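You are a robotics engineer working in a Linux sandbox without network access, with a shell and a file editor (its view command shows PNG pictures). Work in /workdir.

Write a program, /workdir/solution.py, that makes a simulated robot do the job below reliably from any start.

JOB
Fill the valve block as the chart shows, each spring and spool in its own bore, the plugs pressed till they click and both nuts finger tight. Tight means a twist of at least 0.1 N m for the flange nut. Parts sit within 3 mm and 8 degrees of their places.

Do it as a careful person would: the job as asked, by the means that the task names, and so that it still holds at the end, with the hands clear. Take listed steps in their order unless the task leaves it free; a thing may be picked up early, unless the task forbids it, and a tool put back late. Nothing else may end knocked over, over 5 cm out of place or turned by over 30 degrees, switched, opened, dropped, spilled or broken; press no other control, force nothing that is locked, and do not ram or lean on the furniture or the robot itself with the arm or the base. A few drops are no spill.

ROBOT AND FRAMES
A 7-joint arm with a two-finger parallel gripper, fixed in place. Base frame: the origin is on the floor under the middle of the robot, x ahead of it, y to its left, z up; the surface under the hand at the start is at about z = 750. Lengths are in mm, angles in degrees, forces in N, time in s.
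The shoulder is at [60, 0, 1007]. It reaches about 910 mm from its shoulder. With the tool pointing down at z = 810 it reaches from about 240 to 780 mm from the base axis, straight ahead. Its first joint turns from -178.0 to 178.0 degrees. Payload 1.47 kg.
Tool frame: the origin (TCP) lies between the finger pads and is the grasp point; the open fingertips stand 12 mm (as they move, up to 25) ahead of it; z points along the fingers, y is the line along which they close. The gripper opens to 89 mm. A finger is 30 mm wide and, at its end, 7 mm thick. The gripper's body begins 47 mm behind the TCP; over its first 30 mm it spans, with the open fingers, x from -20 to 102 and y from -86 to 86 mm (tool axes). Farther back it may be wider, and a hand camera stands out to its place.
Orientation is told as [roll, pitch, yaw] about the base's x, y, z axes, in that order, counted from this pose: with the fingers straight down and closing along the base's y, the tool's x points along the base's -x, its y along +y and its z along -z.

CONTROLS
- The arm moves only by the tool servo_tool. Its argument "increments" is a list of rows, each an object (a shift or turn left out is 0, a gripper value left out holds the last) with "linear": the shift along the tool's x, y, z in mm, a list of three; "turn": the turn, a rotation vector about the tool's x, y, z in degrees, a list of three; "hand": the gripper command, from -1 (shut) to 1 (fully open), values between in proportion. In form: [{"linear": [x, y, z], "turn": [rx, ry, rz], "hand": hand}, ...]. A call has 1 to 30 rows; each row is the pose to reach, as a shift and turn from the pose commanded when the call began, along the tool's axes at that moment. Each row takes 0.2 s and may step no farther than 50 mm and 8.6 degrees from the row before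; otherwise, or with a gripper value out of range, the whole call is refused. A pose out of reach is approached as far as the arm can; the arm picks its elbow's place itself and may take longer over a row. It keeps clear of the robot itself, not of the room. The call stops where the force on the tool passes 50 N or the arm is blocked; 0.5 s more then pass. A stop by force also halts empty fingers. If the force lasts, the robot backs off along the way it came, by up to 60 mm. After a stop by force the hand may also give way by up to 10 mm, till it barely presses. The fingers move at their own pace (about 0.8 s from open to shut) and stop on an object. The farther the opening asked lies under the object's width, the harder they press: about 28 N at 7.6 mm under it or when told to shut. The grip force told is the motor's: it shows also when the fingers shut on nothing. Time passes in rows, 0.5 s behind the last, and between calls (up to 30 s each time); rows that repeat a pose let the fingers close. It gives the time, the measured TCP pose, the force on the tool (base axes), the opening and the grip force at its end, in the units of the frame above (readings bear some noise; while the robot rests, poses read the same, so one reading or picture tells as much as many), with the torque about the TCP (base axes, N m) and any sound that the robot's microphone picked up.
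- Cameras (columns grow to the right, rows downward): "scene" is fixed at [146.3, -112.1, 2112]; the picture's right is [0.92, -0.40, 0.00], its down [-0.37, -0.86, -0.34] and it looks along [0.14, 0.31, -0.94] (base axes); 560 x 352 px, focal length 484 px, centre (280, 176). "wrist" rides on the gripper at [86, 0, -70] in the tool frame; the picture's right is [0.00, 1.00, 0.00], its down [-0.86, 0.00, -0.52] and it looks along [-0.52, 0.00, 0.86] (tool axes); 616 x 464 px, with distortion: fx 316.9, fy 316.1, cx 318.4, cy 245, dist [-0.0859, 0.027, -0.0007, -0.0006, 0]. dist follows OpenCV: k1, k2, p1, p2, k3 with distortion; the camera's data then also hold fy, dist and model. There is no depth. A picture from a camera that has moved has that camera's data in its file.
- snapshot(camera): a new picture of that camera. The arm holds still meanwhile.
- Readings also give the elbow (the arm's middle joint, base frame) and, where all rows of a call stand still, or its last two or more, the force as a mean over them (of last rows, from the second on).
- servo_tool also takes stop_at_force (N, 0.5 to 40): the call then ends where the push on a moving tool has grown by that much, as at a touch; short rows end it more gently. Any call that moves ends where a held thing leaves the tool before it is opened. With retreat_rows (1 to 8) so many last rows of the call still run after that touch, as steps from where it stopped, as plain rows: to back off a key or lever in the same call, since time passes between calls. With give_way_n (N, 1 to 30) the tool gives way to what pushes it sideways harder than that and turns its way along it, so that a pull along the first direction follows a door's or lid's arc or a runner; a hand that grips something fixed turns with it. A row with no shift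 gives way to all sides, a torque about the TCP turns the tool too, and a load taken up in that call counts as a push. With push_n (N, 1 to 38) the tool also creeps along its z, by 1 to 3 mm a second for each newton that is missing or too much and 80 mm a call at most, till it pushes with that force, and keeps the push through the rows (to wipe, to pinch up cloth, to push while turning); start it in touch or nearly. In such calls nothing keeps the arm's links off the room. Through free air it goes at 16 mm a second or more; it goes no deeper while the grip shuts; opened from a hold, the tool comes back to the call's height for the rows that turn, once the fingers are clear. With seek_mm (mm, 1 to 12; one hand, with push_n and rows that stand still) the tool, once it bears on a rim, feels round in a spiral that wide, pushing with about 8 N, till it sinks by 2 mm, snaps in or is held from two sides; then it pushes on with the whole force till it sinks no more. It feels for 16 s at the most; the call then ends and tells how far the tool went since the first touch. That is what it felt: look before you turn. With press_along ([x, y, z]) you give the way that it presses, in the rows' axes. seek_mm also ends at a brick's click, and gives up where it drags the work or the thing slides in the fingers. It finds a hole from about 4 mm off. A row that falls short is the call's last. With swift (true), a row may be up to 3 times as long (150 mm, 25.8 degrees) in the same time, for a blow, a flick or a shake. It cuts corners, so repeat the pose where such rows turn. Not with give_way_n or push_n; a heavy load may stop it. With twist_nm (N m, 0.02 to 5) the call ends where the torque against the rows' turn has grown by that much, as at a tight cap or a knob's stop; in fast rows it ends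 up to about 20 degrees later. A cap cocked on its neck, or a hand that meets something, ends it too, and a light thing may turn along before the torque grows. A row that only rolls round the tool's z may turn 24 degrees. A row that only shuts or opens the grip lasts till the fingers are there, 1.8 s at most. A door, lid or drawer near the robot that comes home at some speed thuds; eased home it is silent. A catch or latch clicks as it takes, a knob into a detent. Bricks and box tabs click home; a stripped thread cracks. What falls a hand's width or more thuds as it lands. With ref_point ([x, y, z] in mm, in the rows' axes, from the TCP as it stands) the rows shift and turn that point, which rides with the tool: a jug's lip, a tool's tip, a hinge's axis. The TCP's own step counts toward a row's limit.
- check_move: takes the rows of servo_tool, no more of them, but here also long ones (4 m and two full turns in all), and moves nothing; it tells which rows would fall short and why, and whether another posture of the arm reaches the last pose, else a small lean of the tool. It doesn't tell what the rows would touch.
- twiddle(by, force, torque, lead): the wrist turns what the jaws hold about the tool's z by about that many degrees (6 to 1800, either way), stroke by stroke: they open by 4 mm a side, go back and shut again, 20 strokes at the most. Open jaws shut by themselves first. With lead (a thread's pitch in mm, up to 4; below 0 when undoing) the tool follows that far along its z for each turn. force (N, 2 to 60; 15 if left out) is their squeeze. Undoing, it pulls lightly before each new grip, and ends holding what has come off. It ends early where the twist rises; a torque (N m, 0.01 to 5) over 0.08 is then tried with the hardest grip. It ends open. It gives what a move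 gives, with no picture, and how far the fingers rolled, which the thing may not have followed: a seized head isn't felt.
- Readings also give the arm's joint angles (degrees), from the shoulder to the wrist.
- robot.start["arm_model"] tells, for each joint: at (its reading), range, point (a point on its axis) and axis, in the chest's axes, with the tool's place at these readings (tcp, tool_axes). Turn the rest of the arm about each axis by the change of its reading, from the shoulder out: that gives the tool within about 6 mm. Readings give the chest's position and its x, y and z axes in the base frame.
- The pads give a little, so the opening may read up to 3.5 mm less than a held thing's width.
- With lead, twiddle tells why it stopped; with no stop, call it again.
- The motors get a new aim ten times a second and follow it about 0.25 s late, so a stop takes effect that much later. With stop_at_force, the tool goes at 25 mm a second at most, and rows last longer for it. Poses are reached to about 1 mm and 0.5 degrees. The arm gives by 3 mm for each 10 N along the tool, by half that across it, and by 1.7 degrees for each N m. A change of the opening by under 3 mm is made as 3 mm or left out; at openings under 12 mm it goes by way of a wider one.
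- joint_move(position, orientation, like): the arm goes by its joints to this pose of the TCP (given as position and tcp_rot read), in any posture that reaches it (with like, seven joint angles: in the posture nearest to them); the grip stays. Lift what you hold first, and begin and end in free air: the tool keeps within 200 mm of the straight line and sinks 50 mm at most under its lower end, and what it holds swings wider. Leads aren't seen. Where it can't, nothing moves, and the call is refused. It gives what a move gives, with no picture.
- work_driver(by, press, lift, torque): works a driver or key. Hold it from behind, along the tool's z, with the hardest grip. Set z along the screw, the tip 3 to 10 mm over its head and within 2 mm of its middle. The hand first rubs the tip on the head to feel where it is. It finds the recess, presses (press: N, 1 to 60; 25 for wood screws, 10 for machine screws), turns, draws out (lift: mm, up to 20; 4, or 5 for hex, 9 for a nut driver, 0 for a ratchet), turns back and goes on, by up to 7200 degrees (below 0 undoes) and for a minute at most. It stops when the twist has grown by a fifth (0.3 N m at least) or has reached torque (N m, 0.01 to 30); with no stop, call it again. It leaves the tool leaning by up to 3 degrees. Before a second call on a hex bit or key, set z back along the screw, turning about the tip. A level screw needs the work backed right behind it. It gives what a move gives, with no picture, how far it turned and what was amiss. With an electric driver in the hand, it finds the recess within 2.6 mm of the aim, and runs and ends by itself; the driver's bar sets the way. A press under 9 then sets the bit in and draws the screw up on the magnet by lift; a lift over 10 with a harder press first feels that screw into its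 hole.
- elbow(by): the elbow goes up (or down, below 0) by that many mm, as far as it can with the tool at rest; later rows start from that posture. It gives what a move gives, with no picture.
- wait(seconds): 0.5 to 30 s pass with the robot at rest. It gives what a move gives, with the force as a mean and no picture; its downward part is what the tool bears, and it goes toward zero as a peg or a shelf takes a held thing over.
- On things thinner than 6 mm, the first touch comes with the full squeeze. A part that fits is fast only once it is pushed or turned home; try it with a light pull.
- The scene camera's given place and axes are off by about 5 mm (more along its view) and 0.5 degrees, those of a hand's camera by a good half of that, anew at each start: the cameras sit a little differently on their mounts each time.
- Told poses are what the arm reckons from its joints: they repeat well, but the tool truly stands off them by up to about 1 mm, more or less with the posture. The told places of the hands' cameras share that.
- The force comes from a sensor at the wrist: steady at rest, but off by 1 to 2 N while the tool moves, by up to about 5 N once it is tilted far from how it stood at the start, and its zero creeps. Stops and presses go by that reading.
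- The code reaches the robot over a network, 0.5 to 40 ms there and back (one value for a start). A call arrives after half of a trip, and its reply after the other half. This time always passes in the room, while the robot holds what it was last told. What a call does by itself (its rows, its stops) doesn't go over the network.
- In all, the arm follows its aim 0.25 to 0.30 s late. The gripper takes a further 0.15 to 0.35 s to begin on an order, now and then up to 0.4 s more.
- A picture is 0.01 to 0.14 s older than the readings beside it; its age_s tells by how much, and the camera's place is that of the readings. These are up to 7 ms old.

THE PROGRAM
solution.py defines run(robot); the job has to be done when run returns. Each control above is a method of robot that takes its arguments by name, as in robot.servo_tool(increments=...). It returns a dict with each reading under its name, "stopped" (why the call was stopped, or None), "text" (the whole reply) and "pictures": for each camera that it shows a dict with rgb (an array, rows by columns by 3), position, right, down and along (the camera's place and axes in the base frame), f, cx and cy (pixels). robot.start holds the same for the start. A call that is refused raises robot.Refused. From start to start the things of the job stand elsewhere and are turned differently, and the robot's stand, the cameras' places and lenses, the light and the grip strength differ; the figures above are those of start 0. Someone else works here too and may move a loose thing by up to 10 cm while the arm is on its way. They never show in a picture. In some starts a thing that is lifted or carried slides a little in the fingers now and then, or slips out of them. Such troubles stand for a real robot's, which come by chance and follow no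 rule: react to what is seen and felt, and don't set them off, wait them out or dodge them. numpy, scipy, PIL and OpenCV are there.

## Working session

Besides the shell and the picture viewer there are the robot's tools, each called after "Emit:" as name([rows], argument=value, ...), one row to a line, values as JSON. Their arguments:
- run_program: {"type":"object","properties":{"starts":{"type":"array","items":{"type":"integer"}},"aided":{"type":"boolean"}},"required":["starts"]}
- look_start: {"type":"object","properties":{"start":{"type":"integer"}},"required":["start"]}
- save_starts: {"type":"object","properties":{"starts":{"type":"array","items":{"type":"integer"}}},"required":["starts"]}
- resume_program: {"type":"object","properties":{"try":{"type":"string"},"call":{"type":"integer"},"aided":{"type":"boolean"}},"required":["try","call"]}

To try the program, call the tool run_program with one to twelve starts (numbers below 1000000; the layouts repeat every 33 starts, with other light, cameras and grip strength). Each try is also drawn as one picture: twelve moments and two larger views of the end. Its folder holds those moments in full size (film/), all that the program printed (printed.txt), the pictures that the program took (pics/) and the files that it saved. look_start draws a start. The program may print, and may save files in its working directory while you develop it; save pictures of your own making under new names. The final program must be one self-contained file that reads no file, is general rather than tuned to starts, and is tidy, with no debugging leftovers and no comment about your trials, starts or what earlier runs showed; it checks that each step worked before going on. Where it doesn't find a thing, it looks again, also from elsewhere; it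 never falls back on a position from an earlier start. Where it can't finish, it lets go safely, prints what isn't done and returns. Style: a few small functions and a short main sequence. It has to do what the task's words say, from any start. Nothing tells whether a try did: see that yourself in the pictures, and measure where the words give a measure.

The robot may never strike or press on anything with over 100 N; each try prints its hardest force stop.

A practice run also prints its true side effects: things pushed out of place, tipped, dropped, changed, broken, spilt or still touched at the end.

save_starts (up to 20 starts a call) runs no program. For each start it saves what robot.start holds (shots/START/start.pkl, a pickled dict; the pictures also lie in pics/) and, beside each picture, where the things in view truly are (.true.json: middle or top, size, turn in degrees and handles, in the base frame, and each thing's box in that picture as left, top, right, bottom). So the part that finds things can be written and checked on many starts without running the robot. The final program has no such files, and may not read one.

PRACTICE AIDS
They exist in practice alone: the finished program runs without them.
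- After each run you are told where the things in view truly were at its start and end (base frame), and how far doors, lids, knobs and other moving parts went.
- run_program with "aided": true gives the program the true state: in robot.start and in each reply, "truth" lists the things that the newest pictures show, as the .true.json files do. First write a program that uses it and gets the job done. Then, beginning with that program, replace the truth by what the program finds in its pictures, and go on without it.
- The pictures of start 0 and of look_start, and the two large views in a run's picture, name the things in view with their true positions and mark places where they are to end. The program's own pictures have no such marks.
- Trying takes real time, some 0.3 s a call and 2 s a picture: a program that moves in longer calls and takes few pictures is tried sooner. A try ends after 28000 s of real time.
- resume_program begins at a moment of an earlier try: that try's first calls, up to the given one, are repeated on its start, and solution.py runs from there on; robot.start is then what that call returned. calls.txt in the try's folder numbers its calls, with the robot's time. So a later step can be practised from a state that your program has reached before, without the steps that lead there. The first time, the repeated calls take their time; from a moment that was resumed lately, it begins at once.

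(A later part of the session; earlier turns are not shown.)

```bash
cd /workdir && cat src/a_geom.py src/a_hand.py src/a_view.py src/b_block.py
```

```text
"""Fills the valve block: springs, spools, plugs, retaining bar and nuts.

Lengths are in mm, angles in degrees, forces in N. Everything is located in the wrist camera's
pictures, by fitting the known shapes of the parts and fixtures to them.
"""
import colorsys
import contextlib
import copy
import itertools
from collections import Counter
from dataclasses import dataclass, replace
from functools import cached_property, lru_cache

import cv2
import numpy as np
from scipy.ndimage import map_coordinates
from scipy.optimize import least_squares, linear_sum_assignment
from scipy.spatial.transform import Rotation

UP = np.array([0.0, 0.0, 1.0])
TABLE_Z = 750.0
TOOL_DOWN = np.diag([-1.0, 1.0, -1.0])
SHOULDER = np.array([60.0, 0.0, 1007.0])
CAMERA_AT = np.array([86.0, 0.0, -70.0])
CAMERA_SLANT = 31.2


class Trouble(Exception):
    """A step that could not be done."""


# ---------------------------------------------------------------- geometry

def unit(v):
    return v / np.linalg.norm(v, axis=-1, keepdims=True)


def turn(vector):
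    """The rotation matrix of a rotation vector."""
    return Rotation.from_rotvec(vector, degrees=True).as_matrix()


def rotvec(matrix):
    return Rotation.from_matrix(matrix).as_rotvec(degrees=True)


def swing(a, b):
    """The shortest rotation vector that turns direction a into direction b."""
    axis = np.cross(a, b)
    size = np.linalg.norm(axis)
    return axis / max(size, 1e-9) * np.degrees(np.arctan2(size, np.dot(a, b)))


def wrap(angle):
    return (angle + 180.0) % 360.0 - 180.0


def heading(angle):
    angle = np.radians(angle)
    return np.stack([np.cos(angle), np.sin(angle), 0.0 * angle], -1)


def bearing(v):
    return np.degrees(np.arctan2(v[1], v[0]))


def grid(*ticks):
    return np.array(list(itertools.product(*ticks)), float)


def ramp(value, low, high):
    return np.clip((value - low) / (high - low), 0.0, 1.0)


def tool_axes(camera_side, lean=0.0):
    """The tool with its camera toward a bearing, the fingers leaning out toward that side."""
    return turn(UP * (camera_side + 180.0)) @ turn([0.0, lean, 0.0]) @ TOOL_DOWN


@dataclass
class Pose:
    at: np.ndarray
    axes: np.ndarray

    def out(self, points):
        return np.asarray(points, float) @ self.axes.T + self.at

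    def into(self, points):
        return (np.asarray(points, float) - self.at) @ self.axes

    def shifted(self, by):
        return Pose(self.at + by, self.axes)

    def turned(self, by):
        return Pose(self.at, turn(by) @ self.axes)


def to_polar(pose):
    """Radius, bearing, height, lean (two numbers) and roll of a tool pose, seen from the shoulder."""
    arm = pose.at - SHOULDER
    axes = turn(-UP * bearing(arm)) @ pose.axes
    lean = swing(-UP, axes[:, 2])
    roll = bearing(turn(-lean) @ axes[:, 0])
    return np.array([np.hypot(*arm[:2]), bearing(arm), pose.at[2], lean[0], lean[1], roll])


def from_polar(q):
    at = SHOULDER * [1, 1, 0] + q[0] * heading(q[1]) + q[2] * UP
    return Pose(at, turn(UP * q[1]) @ turn([q[3], q[4], 0.0]) @ tool_axes(q[5]))


# ---------------------------------------------------------------- the hand's shape

OPEN, SHUT = 88.8, 0.5
PLAY = 9.0
PAD_HALF = 15.0
# A finger's stretches, counted back from its tip: from, to, thickness and half width.
FINGER_STEPS = ((0, 8, 7, PAD_HALF), (8, 16, 10, PAD_HALF), (16, 30, 13, PAD_HALF), (30, 46, 19, PAD_HALF),
                (46, 54, 26, PAD_HALF), (54, 62, 38, PAD_HALF), (62, 105, 52, 9.0))
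# The gripper's body, the box on its back, the camera and its strut, as ranges along the tool's axes.
HAND_BOXES = (((-25, 25), (-51, 51), (-77, -46)), ((-31, 31), (-52, 52), (-110, -77)), ((-39, 39), (-54, 54), (-205, -110)),
              ((-59, -30), (-21, 21), (-125, -85)), ((75, 112), (-14, 14), (-103, -66)), ((30, 90), (-7, 7), (-128, -92)))
WRIST_RING = np.vstack([118.0 * heading(np.arange(0.0, 360.0, 10.0)) + UP * z for z in (-205, -250, -290)])


def tip_ahead(gap):
    """How far the fingertips stand ahead of the TCP at this opening."""
    return np.interp(gap, [0, 14, 22, 31, 44, 67, 89], [24.3, 24.8, 24.7, 24.4, 23.2, 19.3, 11.9])


def finger_boxes(gap, closing=0.0):
    """The room of the fingers, while they close by so much, as ranges along the tool's axes."""
    tip, inner = tip_ahead(gap), (gap - closing) / 2
    return [((-half, half), (side * inner, side * (gap / 2 + thick)), (tip - far, tip - near))
            for near, far, thick, half in FINGER_STEPS for side in (-1, 1)]


@lru_cache
def hand_points(gap):
    """Points on the skin of the fingers, the hand and the wrist, in the tool frame."""
    points = [WRIST_RING]
    for box in finger_boxes(gap, PLAY) + list(HAND_BOXES):
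        spacing = 4.0 if box[2][1] > -20 else 8.0
        solid = grid(*[np.linspace(a, b, int(abs(b - a) / spacing) + 2) for a, b in box])
        points.append(solid[np.any((solid == solid.min(0)) | (solid == solid.max(0)), 1)])
    return np.vstack(points)


# ---------------------------------------------------------------- pictures

HUES = {"purple": (282, 30, 0.3), "blue": (224, 14, 0.45), "green": (136, 32, 0.3),
        "yellow": (48, 20, 0.2), "red": (1, 13, 0.45)}


def read(image, pixels):
    return cv2.remap(image, pixels.astype(np.float32), None, cv2.INTER_LINEAR)


class View:
    """A picture with its camera and, for the wrist's, the tool's pose and opening."""

    def __init__(self, picture, tool=None, gap=None):
        self.rgb, self.tool, self.gap = np.ascontiguousarray(picture["rgb"]), tool, gap
        self.camera = Pose(np.array(picture["position"], float),
                           np.array([picture["right"], picture["down"], picture["along"]], float).T)
        self.lens = np.array([[picture["f"], 0.0, picture["cx"]],
                              [0.0, picture.get("fy", picture["f"]), picture["cy"]], [0.0, 0.0, 1.0]])
        self.dist = np.array(picture.get("dist", np.zeros(5)), float)

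    def remounted(self, error):
        """This view with its camera shifted and turned in its own axes, and then raised."""
        view = copy.copy(self)
        view.camera = Pose(self.camera.out(error[:3]) + error[6] * UP, self.camera.axes @ turn(error[3:6]))
        return view

    def pixels(self, points):
        q = self.camera.into(points)
        depth = np.maximum(q[..., 2], 1e-3)
        x, y = np.clip(q[..., 0] / depth, -3, 3), np.clip(q[..., 1] / depth, -3, 3)
        k1, k2, p1, p2, k3 = self.dist
        r2 = x * x + y * y
        gain = 1 + r2 * (k1 + r2 * (k2 + r2 * k3))
        u = x * gain + 2 * p1 * x * y + p2 * (r2 + 2 * x * x)
        v = y * gain + 2 * p2 * x * y + p1 * (r2 + 2 * y * y)
        return np.stack([self.lens[0, 0] * u + self.lens[0, 2], self.lens[1, 1] * v + self.lens[1, 2]], -1)

    def sample(self, image, points):
        """An image of this view's size, read where a table of points appears."""
        return read(image, self.pixels(points))

    def mask(self, solids):
        """The pixels that convex solids, each given by its corners, cover."""
        mask = np.zeros(self.rgb.shape[:2], np.uint8)
        for corners in solids:
            cv2.fillConvexPoly(mask, cv2.convexHull((self.pixels(corners) * 8).astype(np.int32)), 1, shift=3)
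        return mask

    @cached_property
    def clear(self):
        """One where the fingers don't hide the room, else zero."""
        fingers = self.mask([self.tool.out(grid(*box)) for box in finger_boxes(self.gap)])
        return 1 - cv2.dilate(fingers, np.ones((3, 3))).astype(np.float32)

    @cached_property
    def edges(self):
        """Each pixel's edge as a vector at twice its angle, about one long whatever its contrast."""
        smooth = cv2.GaussianBlur(self.rgb.astype(np.float32), (0, 0), 0.8)
        dy, dx = np.gradient(smooth, axis=(0, 1))
        xx, yy, xy = (dx * dx).sum(2), (dy * dy).sum(2), (dx * dy).sum(2)
        level = 2.5 * cv2.GaussianBlur(xx + yy, (0, 0), 2.0) + 4.0 * np.median(xx + yy)
        return np.dstack([xx - yy, 2 * xy]) * (self.clear / level)[..., None]

    @cached_property
    def colours(self):
        """How much each pixel looks like each of the parts' colours, from zero to one."""
        smooth = cv2.GaussianBlur(self.rgb, (0, 0), 0.8)
        hue, purity, light = cv2.split(cv2.cvtColor(smooth.astype(np.float32), cv2.COLOR_RGB2HSV))
        around = cv2.medianBlur(smooth.max(2), 81) + 1.0
        maps = {name: ramp(abs(wrap(hue - middle)), spread, 0.6 * spread) * ramp(purity, least, least + 0.2)
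                * ramp(light, 20, 40) for name, (middle, spread, least) in HUES.items()}
        maps["white"] = ramp(purity, 0.25, 0.15) * ramp(light / np.minimum(around, 165.0), 1.15, 1.5)
        maps["vivid"] = ramp(purity, 0.38, 0.48) * ramp(light, 30, 50)
        # Blackened steel is no darker than the bench, but a little more violet.
        violet = np.log(cv2.GaussianBlur(smooth.astype(np.float32), (0, 0), 1.2) + 8.0) @ [0.5, -1.0, 0.5]
        bench = np.median(violet[(self.clear > 0) & (purity < 0.4) & (light <= np.median(light) + 20)])
        maps["black"] = ramp(violet - bench, 0.025, 0.055) * ramp(purity, 0.42, 0.3) * ramp(light, 230, 190)
        return {name: (image * self.clear).astype(np.float32) for name, image in maps.items()}


def plane(frame, xs, ys, z=0.0):
    """A grid of points in a frame, rows along its y."""
    x, y = np.meshgrid(xs, ys)
    return frame.out(np.stack([x, y, np.full_like(x, z, float)], -1))


def match_pattern(image, pattern, angles):
    """The best score of a pattern in an image, with its angle and its middle's column and row."""
    grain = np.random.default_rng(0).normal(0, 6, image.shape).astype(np.float32)
    best = (-1.0, 0.0, None)
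    for angle in angles:
        spin = cv2.getRotationMatrix2D((image.shape[1] / 2, image.shape[0] / 2), angle, 1.0)
        spun = cv2.warpAffine(image.astype(np.float32), spin, image.shape[::-1]) + grain
        _, score, _, corner = cv2.minMaxLoc(cv2.matchTemplate(spun, pattern, cv2.TM_CCOEFF_NORMED))
        if score > best[0]:
            middle = np.add(corner, (np.array(pattern.shape[::-1]) - 1) / 2)
            best = (score, angle, cv2.invertAffineTransform(spin) @ [*middle, 1.0])
    return best


# ---------------------------------------------------------------- the valve block

BLOCK_HALF = np.array([92.3, 22.4])
BLOCK_HEIGHT = 84.0
BORE_X = (-54.0, -18.0, 18.0, 54.0)
BORE_MOUTH = 10.2
STUD_X = (-80.0, 80.0)
PILLAR_HEIGHT, STUD_HEIGHT = 12.0, 25.0


def spot_block(view):
    """The rough frame of the block's top, x along the bores and y away from the robot, or None."""
    ticks = np.arange(-900.0, 900.0, 2.0)
    level = Pose(UP * (TABLE_Z + BLOCK_HEIGHT), np.eye(3))
    grey = view.sample(cv2.blur(view.rgb.min(2), (2, 2)), plane(level, ticks, ticks))
    x, y = np.meshgrid(np.arange(-100, 101, 2.0), np.arange(-28, 29, 2.0))
    face = (abs(x) < BLOCK_HALF[0]) & (abs(y) < BLOCK_HALF[1])
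    holes = np.min([np.hypot(x - b, y) for b in BORE_X], 0) < BORE_MOUTH
    pattern = cv2.blur((face & ~holes).astype(np.float32), (3, 3))
    score, angle, middle = match_pattern(grey, pattern, np.arange(0.0, 180.0, 3.0))
    if score < 0.72:
        return None
    block = Pose(level.out([*(ticks[0] + 2.0 * middle), 0.0]), turn(UP * angle))
    return block if block.axes[:, 1] @ (block.at - SHOULDER) > 0 else block.turned(UP * 180.0)


def block_outline():
    """Points on the edges of the top face and of the bores, with normals toward the dark side."""
    edges = [((x, s * BLOCK_HALF[1], 0), (0, s, 0)) for x in range(-88, 89, 4) for s in (-1, 1)]
    edges += [((s * BLOCK_HALF[0], y, 0), (s, 0, 0)) for y in (-20, -18, -16, 16, 18, 20) for s in (-1, 1)]
    edges += [((x, 0, 0) + BORE_MOUTH * heading(a), -heading(a)) for x in BORE_X for a in range(0, 360, 15)]
    return np.array(edges, float).transpose(1, 0, 2)


def find_edges(view, points, normals, reach):
    """Where the picture darkens most across level edges: pixels, normals and which of them count."""
    grey = cv2.GaussianBlur(view.rgb.astype(np.float32).mean(2), (0, 0), 0.7)
    at = view.pixels(points)
    along = unit(view.pixels(points + 0.1 * np.cross(normals, UP)) - at)
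    across = view.pixels(points + 0.1 * normals) - at
    across = unit(across - along * np.sum(across * along, 1, keepdims=True))
    steps = np.arange(-reach, reach + 0.1, 0.2)
    probe = at[:, None] + steps[:, None] * across[:, None]
    fall = -np.gradient(map_coordinates(grey, [probe[..., 1], probe[..., 0]], mode="nearest"), 0.2, axis=1)
    peak = fall.argmax(1)
    good = (fall.max(1) > 10.0) & (peak > 0) & (peak < len(steps) - 1)
    good &= view.sample(view.clear, points[None])[0] > 0.99
    return at + steps[peak, None] * across, across, good


def fit_block(views, block, free_mount=False, reaches=(8, 4, 2, 2)):
    """Refines the block's frame, and the camera's mounting error; also gives the share of edges that fit."""
    points, normals = block_outline()
    firmness = np.array([0.1, 0.1, 0.1, 1.0, 1.0, 1.0, 0.1]) * (1 if free_mount else 1000)

    def frame(x):
        return Pose(block.at + [x[0], x[1], 0.0], turn(UP * x[2]) @ block.axes)

    def misfit(x):
        model = frame(x).out(points + x[3] * normals)
        errors = [np.sum((view.remounted(x[4:]).pixels(model) - at) * across, 1)[good]
                  for view, (at, across, good) in zip(views, edges)]
        return np.concatenate(errors + [x[3:4], x[4:] * firmness])

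    x = np.zeros(11)
    for reach in reaches:
        edges = [find_edges(view.remounted(x[4:]), frame(x).out(points), normals @ frame(x).axes.T, reach)
                 for view in views]
        x = least_squares(misfit, x, loss="soft_l1", f_scale=0.3).x
    return frame(x), x[4:], np.sum(abs(misfit(x)[:-8]) < 1.0) / (len(points) * len(views))
```

```bash
cd /workdir && cat src/c_arm.py src/d_parts.py src/e_bench.py
```

```text
# ---------------------------------------------------------------- the arm

FULL_STRETCH = 645.0
HOME_RADIUS, HOME_HEIGHT = 360.0, 1100.0


def stretch(at, axes):
    """How far the wrist centre is from the shoulder at these TCP places; endless where the arm is in its own way."""
    flange = at - 247.0 * axes[:, 2] - SHOULDER
    along = flange @ axes[:, 2]
    aside = np.sqrt(np.maximum(np.sum(flange ** 2, -1) - along ** 2, 0.0))
    cramped = (np.linalg.norm(flange[..., :2], axis=-1) < 150.0) | (np.linalg.norm(flange, axis=-1) < 240.0)
    return np.where(cramped, np.inf, np.hypot(along, aside - 76.0))


def roll_share(pose):
    """How much of the last joint's range a pose may use up."""
    q = to_polar(pose)
    return (abs(q[5]) + 0.7 * abs(q[3])) / 168.0


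def can_reach(pose):
    return stretch(pose.at, pose.axes) < FULL_STRETCH and roll_share(pose) < 1.0


def drawn_in(pose):
    """The pose, moved toward the shoulder if it is out of reach."""
    while FULL_STRETCH < stretch(pose.at, pose.axes) < np.inf:
        pose = pose.shifted(-heading(bearing(pose.at - SHOULDER)))
    return pose


class Arm:
    """The robot, moved by absolute tool poses."""

    def __init__(self, robot):
        self.robot = robot
        self.mount_error, self.height_error, self.clicks = np.zeros(7), 0.0, 0
        self.note(robot.start)

    @property
    def pose(self):
        spin = Rotation.from_euler("xyz", self.reading["tcp_rot"], degrees=True).as_matrix()
        return Pose(self.reading["position"] - self.height_error * UP, spin @ TOOL_DOWN)

    @property
    def gap(self):
        return self.reading["finger_gap"]

    def call(self, control, **arguments):
        try:
            reading = getattr(self.robot, control)(**arguments)
        except self.robot.Refused as refusal:
            raise Trouble(f"a move was refused ({refusal})") from refusal
        self.clicks += "snap" in str(reading.get("heard"))
        return reading

    def rows(self, poses):
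        return [{"linear": self.aim.into(p.at).tolist(), "turn": rotvec(self.aim.axes.T @ p.axes).tolist()}
                for p in poses]

    def note(self, reading):
        """Takes over the reply of a call after which only the readings tell where the tool is."""
        self.reading = reading
        self.aim, self.doubt = self.pose, 1.0
        return reading

    def follow(self, poses, gap=None, **options):
        """Runs through the poses, one to a row. Tells whether it got to the last."""
        for first in range(0, len(poses), 30):
            rows = self.rows(poses[first:first + 30])
            if gap is not None:
                rows = [dict(row, hand=float(np.clip(2 * gap / OPEN - 1, -1, 1))) for row in rows]
            reading = self.call("servo_tool", increments=rows, **options)
            if reading["stopped"] or "out of reach" in reading["text"]:
                self.note(reading)
                return False
            self.reading, goal = reading, poses[first + len(rows) - 1]
            self.doubt += 0.005 + (0.003 * np.linalg.norm(goal.at - self.aim.at)) ** 2
            trust = self.doubt / (self.doubt + 0.1)
            self.doubt *= 1.0 - trust
            twist = rotvec(self.pose.axes @ goal.axes.T)
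            twist *= 1.0 if np.linalg.norm(twist) > 0.7 else 0.3
            self.aim = Pose(goal.at + trust * (self.pose.at - goal.at), turn(twist) @ goal.axes)
        return True

    def can_follow(self, poses):
        some = poses[::-(len(poses) // 30 + 1)][::-1]
        return "every row is in reach" in self.call("check_move", increments=self.rows(some))["text"]

    @property
    def contorted(self):
        return abs(self.reading["joint angles"][2]) > 75.0 or abs(self.reading["joint angles"][4]) > 120.0

    def raise_elbow(self):
        """Keeps the elbow from creeping sideways, as it does over many turns of the hand."""
        swivel = np.prod(np.sin(np.radians(self.reading["joint angles"][1:3])))
        if abs(swivel) > 0.2 and not self.contorted:
            self.note(self.call("elbow", by=300))

    def unwind(self, roll):
        """Goes by the joints to the plain posture at home, from high up near it."""
        angle = self.polar()[1]
        home = from_polar([HOME_RADIUS, angle, HOME_HEIGHT, 0.0, 0.0, roll])
        spin = Rotation.from_matrix(home.axes @ TOOL_DOWN).as_euler("xyz", degrees=True)
        if np.linalg.norm(self.aim.at - home.at) < 120.0:
            self.note(self.call("joint_move", position=home.at.tolist(), orientation=spin.tolist(),
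                                like=[angle, -20.0, 0.0, 110.0, 0.0, 90.0, -roll]))

    def polar(self):
        """The aim's polar numbers, the roll counted the way that the last joint is wound."""
        q = to_polar(self.aim)
        wound = self.reading["joint angles"][6]
        if abs(q[5]) > 110.0 and q[5] * wound > 0:
            q[5] -= 360.0 * np.sign(q[5])
        return q

    def grip(self, gap):
        self.follow([self.aim] * 4, gap=gap)

    def press(self, force, **options):
        """Pushes straight down on what the tool touches."""
        down = (-UP @ self.aim.axes).tolist()
        self.note(self.call("servo_tool", increments=[{}] * 15, push_n=force, press_along=down, **options))

    def look(self):
        self.reading = self.call("wait", seconds=0.5)
        picture = self.call("snapshot", camera="wrist")["pictures"]["wrist"]
        return View(picture, self.pose, self.gap).remounted(self.mount_error)

    def look_from(self, pose):
        """A picture from a pose that is reached through free air."""
        self.raise_elbow()
        self.follow(arc(self.polar(), to_polar(pose)))
        return self.look()


def arc(start, end, per_row=1):
    """Tool poses, so many to a row, that go round the shoulder between two sets of polar numbers."""
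    change = end - start
    length = np.linalg.norm(change[:3] * [1.0, np.radians(max(start[0], end[0])), 1.0])
    spin = abs(change[1] + change[5]) + np.linalg.norm(change[3:5]) + abs(change[1]) * 0.5
    count = (int(max(length / 40.0, spin / 8.0)) + 1) * per_row
    return [drawn_in(from_polar(start + change * t)) for t in np.arange(1, count + 1) / count]


def camera_pose(target, distance, camera_side, slant=0.0):
    """The tool pose whose camera sees the target from this far, slanting in from its side."""
    axes = tool_axes(camera_side, CAMERA_SLANT - slant)
    along = turn([0.0, -CAMERA_SLANT, 0.0]) @ UP
    return Pose(target - axes @ (CAMERA_AT + distance * along), axes)


# ---------------------------------------------------------------- the parts

RING = heading(np.arange(0.0, 360.0, 15.0))


@dataclass(frozen=True)
class Round:
    """A kind of turned part: the length and diameter of each step, from its lower end up."""
    name: str
    colour: str
    steps: tuple
    hole: float = 0.0

    @cached_property
    def sections(self):
        """Each step's lower end, upper end and radius, counted from the part's middle."""
        lengths, diameters = np.array(self.steps, float).T
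        ends = np.cumsum(lengths) - lengths.sum() / 2
        return np.c_[ends - lengths, ends, diameters / 2]

    @property
    def length(self):
        return 2 * self.sections[-1, 1]

    @property
    def width(self):
        """The diameter by which it is held."""
        return self.steps[-1][1]

    @cached_property
    def solids(self):
        return [np.vstack([r * RING + low * UP, r * RING + high * UP]) for low, high, r in self.sections]

    def contains(self, points):
        radius = np.interp(points[..., 2], self.sections[:, :2].ravel(), self.sections[:, 2].repeat(2), 0, 0)
        return np.hypot(points[..., 0], points[..., 1]) < radius - 0.1

    def edges(self, eye):
        """Points on its rims and flanks as an eye sees them, and the piece of edge that each stands for."""
        side, around = unit(np.cross(UP, eye + 1e-6)), np.cross(UP, RING) * 2 * np.pi / len(RING)
        rims = [(z, r) for low, high, r in self.sections for z in (low, high)]
        rims += [(z, self.hole / 2) for z in (-self.length / 2, self.length / 2) if self.hole]
        points, pieces = [r * RING + z * UP for z, r in rims], [r * around for z, r in rims]
        for (low, high, r), sign in itertools.product(self.sections, (-1, 1)):
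            ticks = np.linspace(low, high, 2 * int((high - low) / 2.5) + 3)[1::2]
            points.append(sign * r * side + np.outer(ticks, UP))
            pieces.append(np.tile(UP * (high - low) / len(ticks), (len(ticks), 1)))
        return np.vstack(points), np.vstack(pieces)


class Bar:
    """The retaining bar, its x along its length."""
    name, colour, length, width, span, hole = "retaining bar", "black", 5.0, 26.0, 188.0, 11.0
    sections = np.array([[-length / 2, length / 2, width / 2]])
    solids = [grid(np.linspace(-span / 2, span / 2, 25), (-width / 2, width / 2), (-length / 2, length / 2))]

    def contains(self, points):
        return np.all(abs(points) < self.solids[0].max(0) - 0.1, -1)

    def edges(self, eye):
        edges = [((x, y, 0), (4, 0, 0)) for x in range(-88, 89, 8) for y in (-self.width / 2, self.width / 2)]
        edges += [((x, y, 0), (0, 6, 0)) for x in (-self.span / 2, self.span / 2) for y in range(-6, 7, 3)]
        edges += [((x, 0, 0) + self.hole / 2 * way, np.cross(UP, way) * 3) for x in STUD_X for way in RING]
        points, pieces = np.array(edges, float).transpose(1, 0, 2)
        return points + UP * self.length / 2 * np.sign(eye[2]), pieces


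def spring(colour, diameter, length):
    return Round(colour + " spring", colour, ((length, diameter),), diameter - 3.0)


def spool(name, colour, diameter, lengths):
    """A spool from the lengths of its nose and then of its lands and grooves in turn."""
    return Round(name + " spool", colour, tuple(zip(lengths, itertools.cycle((diameter - 5.0, diameter)))))


# What the chart shows for bores 1 to 4.
SPRINGS = (spring("purple", 13.6, 22), spring("blue", 16.8, 26), spring("yellow", 12.0, 20), spring("green", 15.2, 24))
SPOOLS = (spool("gold", "yellow", 14.4, (5, 8.5, 16.5, 13)), spool("silver", "white", 17.6, (5, 6, 8, 4.7, 4.3, 11)),
          spool("red", "red", 12.8, (5, 9, 17.4, 13.6)), spool("black", "black", 16.0, (5, 6.5, 8.5, 4.7, 4.8, 11.5)))
PLUG = Round("bore plug", "white", ((8, 20), (12, 24)), 4.5)
NUT = Round("flange nut", "yellow", ((2, 17), (9, 13.6)), 7.5)
BAR = Bar()


@dataclass(eq=False)
class Part:
    """A part somewhere, its pose's z toward the end that belongs on top."""
    kind: object
    pose: Pose
    score: float = 0.0

    @property
    def axis(self):
        return self.pose.axes[:, 2]

    @property
    def solids(self):
        return [self.pose.out(solid) for solid in self.kind.solids]

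    @property
    def points(self):
        return np.vstack(self.solids)

    def shifted(self, by):
        return Part(self.kind, self.pose.shifted(by))

    def outline(self, eye):
        """Its edges that an eye sees: points, pieces of edge and, on the silhouette, short steps inward."""
        eye = self.pose.into(eye)
        points, pieces = self.kind.edges(eye)
        sight = np.geomspace(0.3, 45.0, 14)[:, None] * unit(eye - points)[:, None]
        seen = ~self.kind.contains(points[:, None] + sight).any(1)
        points, pieces, sight = points[seen], pieces[seen], np.hstack([sight[seen], -sight[seen]])
        across = max(1.2, np.linalg.norm(eye) / 140.0) * unit(np.cross(pieces, eye - points))
        left, right = (self.kind.contains((points + s * across)[:, None] + sight).any(1) for s in (1, -1))
        inward = across * (1.0 * left - right)[:, None]
        return self.pose.out(points), pieces @ self.pose.axes.T, inward @ self.pose.axes.T


# ---------------------------------------------------------------- the bench as a map of heights

# The station's boxes and its neighbours' charts in the block's frame: middle, half size and height.
FIXTURES = [(0, 0, 118, 31, 6), (0, 0, *BLOCK_HALF, BLOCK_HEIGHT), (0, 0, 98, 16, 38),
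            (-220, -75, 100, 16, 4), (-220, -75, 84, 16, 20), (-220, -150, 100, 16, 4), (-220, -150, 84, 16, 10),
            (225, -75, 80, 22.5, 3), (165, -75, 3, 18, 12), (285, -75, 3, 18, 12),
            (-640, 360, 85, 120, 320), (630, 290, 85, 190, 320)]
# Its bolt heads, pillars and studs: middle, radius and height.
POSTS = ([(x, y, 6, 11) for x in (-106, 106) for y in (-21, 21)] + [(x, 0, 5, 32) for x in (-98, 98)]
         + [(x, y, 5, 8) for x in (-312, -128) for y in (-75, -150)]
         + [(x, 0, 11, BLOCK_HEIGHT + PILLAR_HEIGHT) for x in STUD_X]
         + [(x, 0, 4, BLOCK_HEIGHT + STUD_HEIGHT) for x in STUD_X])
BENCH_FRONT = -250.0
MAP_X, MAP_Y = np.arange(-700.0, 700.0), np.arange(-320.0, 480.0)


def disc(radius):
    return cv2.getStructuringElement(cv2.MORPH_ELLIPSE, (2 * radius + 1, 2 * radius + 1))


class Relief:
    """The height of the highest thing over each square millimetre round the block."""

    def __init__(self, block, heights=None):
        self.block = block
        self.heights = np.full((len(MAP_Y), len(MAP_X)), TABLE_Z, np.float32) if heights is None else heights

    def cells(self, points):
        return np.rint(self.block.into(points)[..., :2] - [MAP_X[0], MAP_Y[0]]).astype(np.int32)

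    def under(self, points):
        cells = self.cells(points)
        return self.heights[cells[..., 1].clip(0, len(MAP_Y) - 1), cells[..., 0].clip(0, len(MAP_X) - 1)]

    def headroom(self, points):
        return np.min(points[..., 2] - self.under(points), -1)

    def plus(self, solids):
        """This relief with convex solids added, each given by its corners."""
        heights = self.heights.copy()
        for corners in solids:
            top = cv2.fillConvexPoly(np.zeros_like(heights), cv2.convexHull(self.cells(corners)), corners[:, 2].max())
            np.maximum(heights, top, out=heights)
        return Relief(self.block, heights)

    @lru_cache(8)
    def widened(self, by):
        return Relief(self.block, cv2.dilate(self.heights, disc(by)))

    def hides(self, points, eye):
        sight = points[:, None] + np.geomspace(6.0, 120.0, 14)[:, None] * unit(eye - points)[:, None]
        return self.headroom(sight) < -2.0


def station_relief(block):
    foot = block.shifted(UP * (TABLE_Z - block.at[2]))
    boxes = [grid((x - dx, x + dx), (y - dy, y + dy), [h]) for x, y, dx, dy, h in FIXTURES]
    posts = [r * RING + [x, y, h] for x, y, r, h in POSTS]
    return Relief(block).plus([foot.out(corners) for corners in boxes + posts])


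def mosaic(views, block, images, height):
    """The least that any view's image shows over each cell of the map, at a height over the bench."""
    points = plane(block, MAP_X[::2], MAP_Y[::2], height - BLOCK_HEIGHT)
    layers = [np.where(view.sample(view.clear, points) > 0.99, view.sample(image, points), np.inf)
              for view, image in zip(views, images)]
    return np.nan_to_num(np.min(layers, 0), posinf=0.0).astype(np.float32)


def chart_solids(views, block):
    """The chart's stand and leaning board, found by the bright strip along its front."""
    bright = mosaic(views, block, [cv2.morphologyEx(v.rgb.min(2), cv2.MORPH_CLOSE, disc(6)) for v in views], 3.0)
    x, y = np.meshgrid(np.arange(-240, 241, 2.0), np.arange(-30, 31, 2.0))
    strip = ((abs(x) < 210) & (y > 0)).astype(np.float32)
    score, angle, middle = match_pattern(bright, strip, np.arange(-40.0, 40.0))
    if score < 0.7:
        raise Trouble("the chart's stand was not found")
    front = Pose(block.out([*(2.0 * middle + [MAP_X[0], MAP_Y[0]]), -BLOCK_HEIGHT]), block.axes @ turn(UP * angle))
    return [front.out(grid((-213, 213), (y - 3, 200), [min(62 + 1.73 * y, 318)])) for y in range(0, 156, 5)]


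def clutter_solids(views, known):
    """Generous prisms round whatever else stands on the bench and is wider than a part."""
    odd = [cv2.morphologyEx(v.colours["vivid"] + v.colours["white"], cv2.MORPH_CLOSE, disc(3)) for v in views]
    spots = cv2.resize(mosaic(views, known.block, odd, 12.0), known.heights.shape[::-1]) > 0.4
    spots &= (known.widened(10).heights == TABLE_Z) & (MAP_Y > BENCH_FRONT + 15)[:, None]
    spots = cv2.morphologyEx(spots.astype(np.uint8), cv2.MORPH_OPEN, np.ones((27, 27)))
    lines = cv2.findContours(cv2.dilate(spots, disc(5)), cv2.RETR_EXTERNAL, cv2.CHAIN_APPROX_SIMPLE)[0]
    corners = [line[:, 0] + [MAP_X[0], MAP_Y[0]] for line in lines]
    return [known.block.out(np.c_[xy, np.full(len(xy), 45.0 - BLOCK_HEIGHT)]) for xy in corners]
```

```bash
cd /workdir && cat src/f_find.py src/g_plan.py
```

```text
# ---------------------------------------------------------------- finding parts

LIKELY, SURE = 0.33, 0.55


def fit_scores(part, views, relief, shifts):
    """How well the part's edges and colour agree with the pictures, for each of some shifts of the part."""
    edges, colour, edge_length, rim_length = np.zeros(len(shifts)), np.zeros(len(shifts)), 40.0, 25.0
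    for view in views:
        points, pieces, inward = part.outline(view.camera.at)
        seen = view.sample(view.clear, points[None])[0] * ~relief.hides(points, view.camera.at) > 0.5
        if not seen.any():
            continue
        points, pieces, inward = points[seen], pieces[seen], inward[seen]
        dx, dy = (view.pixels(points + pieces / 2) - view.pixels(points - pieces / 2)).T
        step = view.pixels(points + inward) - view.pixels(points)
        length = np.hypot(dx, dy) + 1e-6
        pixels, image = view.pixels(points + shifts[:, None]), view.colours[part.kind.colour]
        edges += np.einsum("nkc,kc->n", read(view.edges, pixels), np.c_[dy * dy - dx * dx, -2 * dx * dy] / length[:, None])
        colour += (read(image, pixels + step) - read(image, pixels - step)) @ length
        edge_length, rim_length = edge_length + length.sum(), rim_length + length @ inward.any(1)
    return edges / edge_length + 0.5 * colour / rim_length


def best_shift(part, views, relief, shifts):
    scores = fit_scores(part, views, relief, shifts)
    return Part(part.kind, part.pose.shifted(shifts[scores.argmax()]), scores.max())


def best(parts):
    return max(parts, key=lambda part: part.score)


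def refine(part, views, relief, steps=(1.2, 0.6, 0.3)):
    """Moves the part, and turns it unless it is round and upright, till its outline fits best."""
    for step in steps:
        near = grid(*[(-step, 0.0, step)] * 3)
        part = best_shift(part, views, relief, grid(*[step * np.arange(-2, 3)] * 3))
        if part.kind is BAR or abs(part.axis[2]) < 0.99:
            angle = step * (0.5 if part.kind is BAR else 3.0)
            for way in [UP] if part.kind is BAR else [UP, unit(np.cross(UP, part.axis))]:
                part = best(best_shift(Part(part.kind, part.pose.turned(way * angle * n)), views, relief, near)
                            for n in range(-2, 3))
    return part


def resting(kind, at, axes, relief):
    """A part set down at a place on what is under most of it."""
    part = Part(kind, Pose(at, axes))
    under = np.median(relief.under(at + np.outer(np.linspace(-0.3, 0.3, 7) * kind.length, part.axis)))
    return Part(kind, part.pose.shifted(UP * (under - part.points[:, 2].min())))


def nudged(part, views, relief):
    """The part at the same height, where the pictures show it."""
    for step in (0.6, 0.15):
        part = best_shift(part, views, relief, grid(*[step * np.arange(-4, 5)] * 2, [0.0]))
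    return part


def settled(part, views, relief):
    """The part standing or lying flat on what bears it, unless the pictures clearly show otherwise."""
    level = unit(part.axis * (UP if abs(part.axis[2]) > 0.7 else 1 - UP))
    flat = resting(part.kind, part.pose.at, turn(swing(part.axis, level)) @ part.pose.axes, relief)
    flat, part = nudged(flat, views, relief), nudged(part, views, relief)
    return flat if flat.score > part.score - 0.12 else part


def postures(kind, toppled):
    if not toppled:
        return [np.eye(3)]
    both_ends = kind not in SPRINGS
    lying = [turn(UP * angle) @ turn([0.0, 90.0, 0.0]) for angle in np.arange(0.0, 360 if both_ends else 180, 15.0)]
    return lying + [turn([180.0, 0.0, 0.0])] * both_ends


def nearest_views(views, at, count=4):
    seeing = [view for view in views if view.sample(view.clear, at[None, None])[0, 0] > 0.5]
    return sorted(seeing, key=lambda view: np.linalg.norm(view.camera.at - at))[:count]


def borne(part, relief):
    """The part with its score lowered if it seems afloat, or sunk in something."""
    points = part.points
    afloat = min(abs(points[:, 2].min() - relief.under(points)).min(), abs(relief.headroom(points)), 8.0)
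    sunk = np.mean(relief.under(points) > points[:, 2] + 4.0)
    return replace(part, score=part.score - 0.004 * afloat ** 2 - sunk)


def fit_part(kind, at, views, relief, toppled, reach=12.0):
    """The best fit of a kind of part near a place, either upright or in any other posture."""
    views = nearest_views(views, at)
    shifts = grid(*[np.linspace(-reach, reach, 13)] * 2, [0.0])
    fits = [best_shift(resting(kind, at, axes, relief), views, relief, shifts) for axes in postures(kind, toppled)]
    fits.sort(key=lambda fit: -fit.score)
    return best(borne(refine(fit, views, relief, (1.2, 0.6)), relief) for fit in fits[:3])


def colour_spots(kind, views, relief, height, count):
    """The places at a height over the bench where the views agree most on a small spot of the kind's colour."""
    points = plane(relief.block, MAP_X[::2], MAP_Y[::2], height - BLOCK_HEIGHT)
    body = relief.block.out(grid((-94, 94), (-24, 24), (-BLOCK_HEIGHT, 6)))
    total, weight = 0.0, 0.3
    for view in views:
        clear = view.clear * (1 - view.mask([body]))
        total, weight = total + view.sample(view.colours[kind.colour] * clear, points), weight + view.sample(clear, points)
    spots = cv2.GaussianBlur(total / weight, (0, 0), 2.0) - cv2.GaussianBlur(total / weight, (0, 0), 8.0)
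    spots *= (relief.heights[::2, ::2] < TABLE_Z + 40) & (MAP_Y[::2] > BENCH_FRONT)[:, None] & (abs(MAP_X[::2]) < 560)
    peaks = (spots == cv2.dilate(spots, disc(5))) & (spots > 0.04)
    return points[peaks][np.argsort(-spots[peaks])[:count]]


def overlap(a, b):
    """Whether two parts would be in each other's way, seen from above."""
    hulls = [cv2.convexHull((p.points + 2.0 * unit(p.pose.at - p.points))[:, :2].astype(np.float32)) for p in (a, b)]
    return cv2.intersectConvexConvex(*hulls)[0] > 0


def assign(fits, wanted, known):
    """One fit for as many wanted kinds as possible, each at a place of its own, with the best scores in all."""
    sites = []
    for fit in sorted(fits, key=lambda part: -part.score):
        if fit.score > LIKELY and not any(overlap(fit, part) for part in known):
            site = next((site for site in sites if overlap(fit, site[0])), None)
            sites.append([fit]) if site is None else site.append(fit)
    table = [[next((fit for fit in site if fit.kind is kind), None) for site in sites] for kind in wanted]
    gains = [[fit.score - LIKELY if fit else 0.0 for fit in row] for row in table]
    return [table[i][j] for i, j in zip(*linear_sum_assignment(gains, maximize=True)) if table[i][j]]


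def lacking(wanted, parts):
    return list((Counter(wanted) - Counter(part.kind for part in parts)).elements())


def find_parts(wanted, views, relief, known):
    """Those of the wanted round parts that the views show beside the known parts."""
    fits, sure = [], []
    for toppled in (False, True):
        for kind in dict.fromkeys(lacking(wanted, sure)):
            for at in colour_spots(kind, views, relief, kind.width / 2 if toppled else kind.length - 2, 10):
                if all(np.linalg.norm((at - part.pose.at)[:2]) > 12.0 for part in known + sure):
                    fits.append(fit_part(kind, at, views, relief, toppled))
        found = assign(fits, wanted, known)
        sure = [part for part in found if part.score > SURE]
    return found


def find_on_block(kind, views, relief):
    """The best fit of a kind of part anywhere on the block's top."""
    spots = relief.block.out(grid(np.arange(-84.0, 85.0, 21.0), (-10.0, 10.0), [0.0]))
    return best(fit_part(kind, at, views, relief, toppled) for at in spots for toppled in (False, True))


def find_bar(views, relief):
    """The bar, from the longest strip of its colour, or None."""
    levels = [mosaic(views, relief.block, [v.colours[BAR.colour] for v in views], h) for h in (5.0, 17.0)]
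    x, y = np.meshgrid(np.arange(-104, 105, 2.0), np.arange(-22, 23, 2.0))
    strip = ((abs(x) < BAR.span / 2) & (abs(y) < BAR.width / 2)).astype(np.float32)
    image = np.pad(200 * np.maximum(*levels), ((150, 150), (0, 0)))
    score, angle, middle = match_pattern(image, strip, np.arange(0.0, 180.0, 3.0))
    at = relief.block.out([*(2.0 * (middle - [0, 150]) + [MAP_X[0], MAP_Y[0]]), -BLOCK_HEIGHT])
    poses = [Pose(at + UP * height, relief.block.axes @ turn(UP * angle)) for height in (2.5, 14.5)]
    bar = best(refine(Part(BAR, pose), nearest_views(views, at), relief, (2.0, 1.2, 0.6)) for pose in poses)
    return bar if bar.score > LIKELY else None


# ---------------------------------------------------------------- planning grips, looks and ways

MOST_LEAN = 56.0
BERTH = 10


@dataclass
class Move:
    """A way to take a part to a goal: its pose in the tool's frame, and the camera's side at either end."""
    part: Part
    goal: Part
    grip: Pose
    pick_side: float
    place_side: float
    cost: float


def sides(part):
    """The bearings that the camera may have while the jaws close level across the part."""
    if part.kind is not BAR and abs(part.axis[2]) < 0.99:
        return bearing(part.axis) + np.array([0.0, 180.0])
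    return bearing(part.pose.axes[:, 0]) + np.arange(0.0, 360.0, 180.0 if part.kind is BAR else 15.0)


def tilt_of(grip):
    """The angle of a held part's axis, from straight back toward the camera."""
    return np.degrees(np.arctan2(grip.axes[0, 2], -grip.axes[2, 2]))


def lean_for(part, tilt, side):
    return wrap(tilt - np.degrees(np.arctan2(part.axis @ heading(side), part.axis[2])))


def hand_at(part, grip, side):
    """The tool pose that has the part in this grip, the camera near this side."""
    side = min(sides(part), key=lambda other: abs(wrap(other - side)))
    axes = tool_axes(side, lean_for(part, tilt_of(grip), side))
    return Pose(part.pose.at - axes @ grip.at, axes)


@lru_cache
def grips(kind, tilt):
    """The part's axes in the tool frame, the places of its middle at which the pads hold it, and their costs."""
    axes, tip = turn([0.0, -tilt, 0.0]) @ TOOL_DOWN, tip_ahead(kind.width)

    def on_pads(points, rim):
        return (abs(points[..., 0]) < PAD_HALF - 1.5 - rim) & (points[..., 2] < tip - rim) & (points[..., 2] > tip - 26)

    middles = grid(np.arange(-30.0, 31.0, 2.0), [0.0], tip + np.arange(-24.0, 22.0))
    lands = np.concatenate([np.arange(a + 0.25, b, 0.5) for a, b, r in kind.sections if 2 * r == kind.width])
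    line = middles[:, None] + np.outer(lands, axes[:, 2])
    touch = on_pads(line, 0.0)
    contact = touch.sum(1) * 0.5
    aside = abs(np.sum(line[..., 0] * touch, 1)) / np.maximum(touch.sum(1), 1)
    skin = np.vstack(kind.solids)
    fouled = on_pads(middles[:, None] + skin[abs(skin[:, 1]) > kind.width / 2 + 0.3] @ axes.T, -0.9).any(1)
    good = (contact >= min(6.0, kind.length)) & ~fouled
    costs = 0.25 * np.maximum(min(12.0, len(lands) * 0.5 - 2.0) - contact, 0.0) + 0.05 * aside + 0.02 * middles[:, 2]
    return axes, middles[good], costs[good] - 0.02 * middles[:, 2].min()


def lean_cost(lean):
    return 0.035 * abs(lean) + 0.01 * max(-lean, 0.0) if abs(lean) < MOST_LEAN else np.inf


def hand_costs(part, tilt, middles, relief):
    """For each grip, the least cost of having the hand round the part, and the camera's side for that."""
    table = np.full((len(sides(part)), len(middles)), np.inf)
    for row, side in zip(table, sides(part)):
        lean = lean_for(part, tilt, side)
        axes = tool_axes(side, lean)
        roll = roll_share(Pose(part.pose.at, axes))
        if abs(lean) < MOST_LEAN and roll < 1.0:
            at = part.pose.at - middles @ axes.T
            span = np.maximum(stretch(at, axes), stretch(at + 10.0 * UP, axes))
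            row[:] = lean_cost(lean) + 0.5 * roll ** 2 + np.interp(span, [600, 630, FULL_STRETCH], [0, 0.5, 2], right=np.inf)
            offsets, index = np.unique(np.rint((at - part.pose.at) @ heading(side)), return_inverse=True)
            hands = (part.pose.at + np.outer(offsets, heading(side)))[:, None] + hand_points(part.kind.width + PLAY) @ axes.T
            for berth, cost in ((1, np.inf), (3, 1.5), (7, 0.4)):
                room = relief.widened(berth).headroom(hands)[index] + at[:, 2] - part.pose.at[2]
                row += np.where(room < 1.8, cost, 0.0)
    return table.min(0), sides(part)[table.argmin(0)]


def plan_move(part, goal, relief, square=False):
    """The cheapest move of a part to a goal, or None. A square grip has the part on the tool's own axis."""
    def least(tilt):
        return sum(min(lean_cost(lean_for(end, tilt, side)) for side in sides(end)) for end in (part, goal))

    move = Move(part, goal, None, 0.0, 0.0, np.inf)
    for tilt in sorted([0.0] if square else np.arange(-180.0, 180.0, 7.5), key=least):
        if least(tilt) >= move.cost:
            break
        axes, middles, costs = grips(part.kind, tilt)
        pick, pick_sides = hand_costs(part, tilt, middles, relief)
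        place, place_sides = hand_costs(goal, tilt, middles, relief)
        costs = costs + pick + place + np.where(square & (middles[:, 0] != 0.0), np.inf, 0.0)
        i = costs.argmin()
        if costs[i] < move.cost:
            move = Move(part, goal, Pose(middles[i], axes), pick_sides[i], place_sides[i], costs[i])
    return move if move.grip else None


def first_move(part, goals, relief, square=False):
    """The move to the first of the goals that has one, or None. A lying spring may go in either way up."""
    parts = [part]
    if part.kind in SPRINGS and abs(part.axis[2]) < 0.99:
        parts.append(Part(part.kind, Pose(part.pose.at, part.pose.axes * [1, -1, -1])))
    for goal in goals:
        moves = list(filter(None, (plan_move(each, goal, relief, square) for each in parts)))
        if moves:
            return min(moves, key=lambda move: move.cost)
    return None


def spare_places(kind, relief):
    """The part at a free and handy spot of the bench: upright, and then lying with its top toward the robot."""
    spots = plane(relief.block, np.arange(-360.0, 361.0, 10.0), np.arange(-190.0, -50.0, 10.0), -BLOCK_HEIGHT).reshape(-1, 3)
    free = cv2.distanceTransform((relief.heights == TABLE_Z).astype(np.uint8), cv2.DIST_L2, 3)
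    room = np.minimum(free[tuple(relief.cells(spots).T[::-1])], 65.0)
    at = spots[np.argmax(room - 0.1 * abs(np.linalg.norm((spots - SHOULDER)[:, :2], axis=1) - 500.0))]
    if kind is BAR:
        return [resting(kind, relief.block.out([225.0, -75.0, 0.0]), relief.block.axes, relief).shifted(9.0 * UP)]
    lying = [turn(UP * (bearing(SHOULDER - at) + angle)) @ turn([0.0, 90.0, 0.0]) for angle in (0.0, 90.0, -90.0)]
    return [resting(kind, at, axes, relief) for axes in [np.eye(3)] + lying]


def plan_looks(part, relief, gap):
    """Two tool poses from which the camera sees a part close up, well apart and unhidden; none if there is no room."""
    options = []
    nearest = 240.0 if part.kind is BAR else 175.0
    for farther, slant, side in grid((0, 50, 110, 180), (CAMERA_SLANT, 12.0, -10.0), range(-120, 121, 30)):
        pose = camera_pose(part.pose.at, nearest + farther, bearing(part.pose.at - SHOULDER) + side, slant)
        if can_reach(pose) and relief.widened(BERTH).headroom(pose.out(hand_points(gap))) > BERTH + 2:
            eye = pose.out(CAMERA_AT)
            cost = 0.01 * (farther - slant) + 0.002 * abs(side) + 3.0 * relief.hides(part.points, eye).mean()
            options.append((cost, unit(eye - part.pose.at), pose))
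    pairs = itertools.combinations_with_replacement(options, 2)
    pair = min(pairs, default=(), key=lambda two: two[0][0] + two[1][0]
               + 0.05 * max(45.0 - np.linalg.norm(swing(two[0][1], two[1][1])), 0.0))
    return [pose for _, _, pose in pair]


def plan_way(start, end, shape, relief):
    """Rows of poses between two sets of polar numbers on which points of the tool keep a berth from everything."""
    for height, radius in grid((0, 900, 950, 1010, 1100), (1000, 560, 420)):
        up, down = (np.r_[q[:2], max(q[2], height), q[3:]] for q in (start, end))
        corners = [start, up] + [np.r_[min(q[0], radius), q[1:]] for q in (up, down)] + [down, end]
        legs = [(a, b) for a, b in itertools.pairwise(corners) if not np.allclose(a, b)]
        if all(relief.widened(BERTH - 2).headroom(pose.out(shape)) > BERTH - 2 for a, b in legs for pose in arc(a, b, 3)):
            return [pose for a, b in legs for pose in [drawn_in(from_polar(a))] + arc(a, b)]
    raise Trouble("there is no free way for the hand")
```

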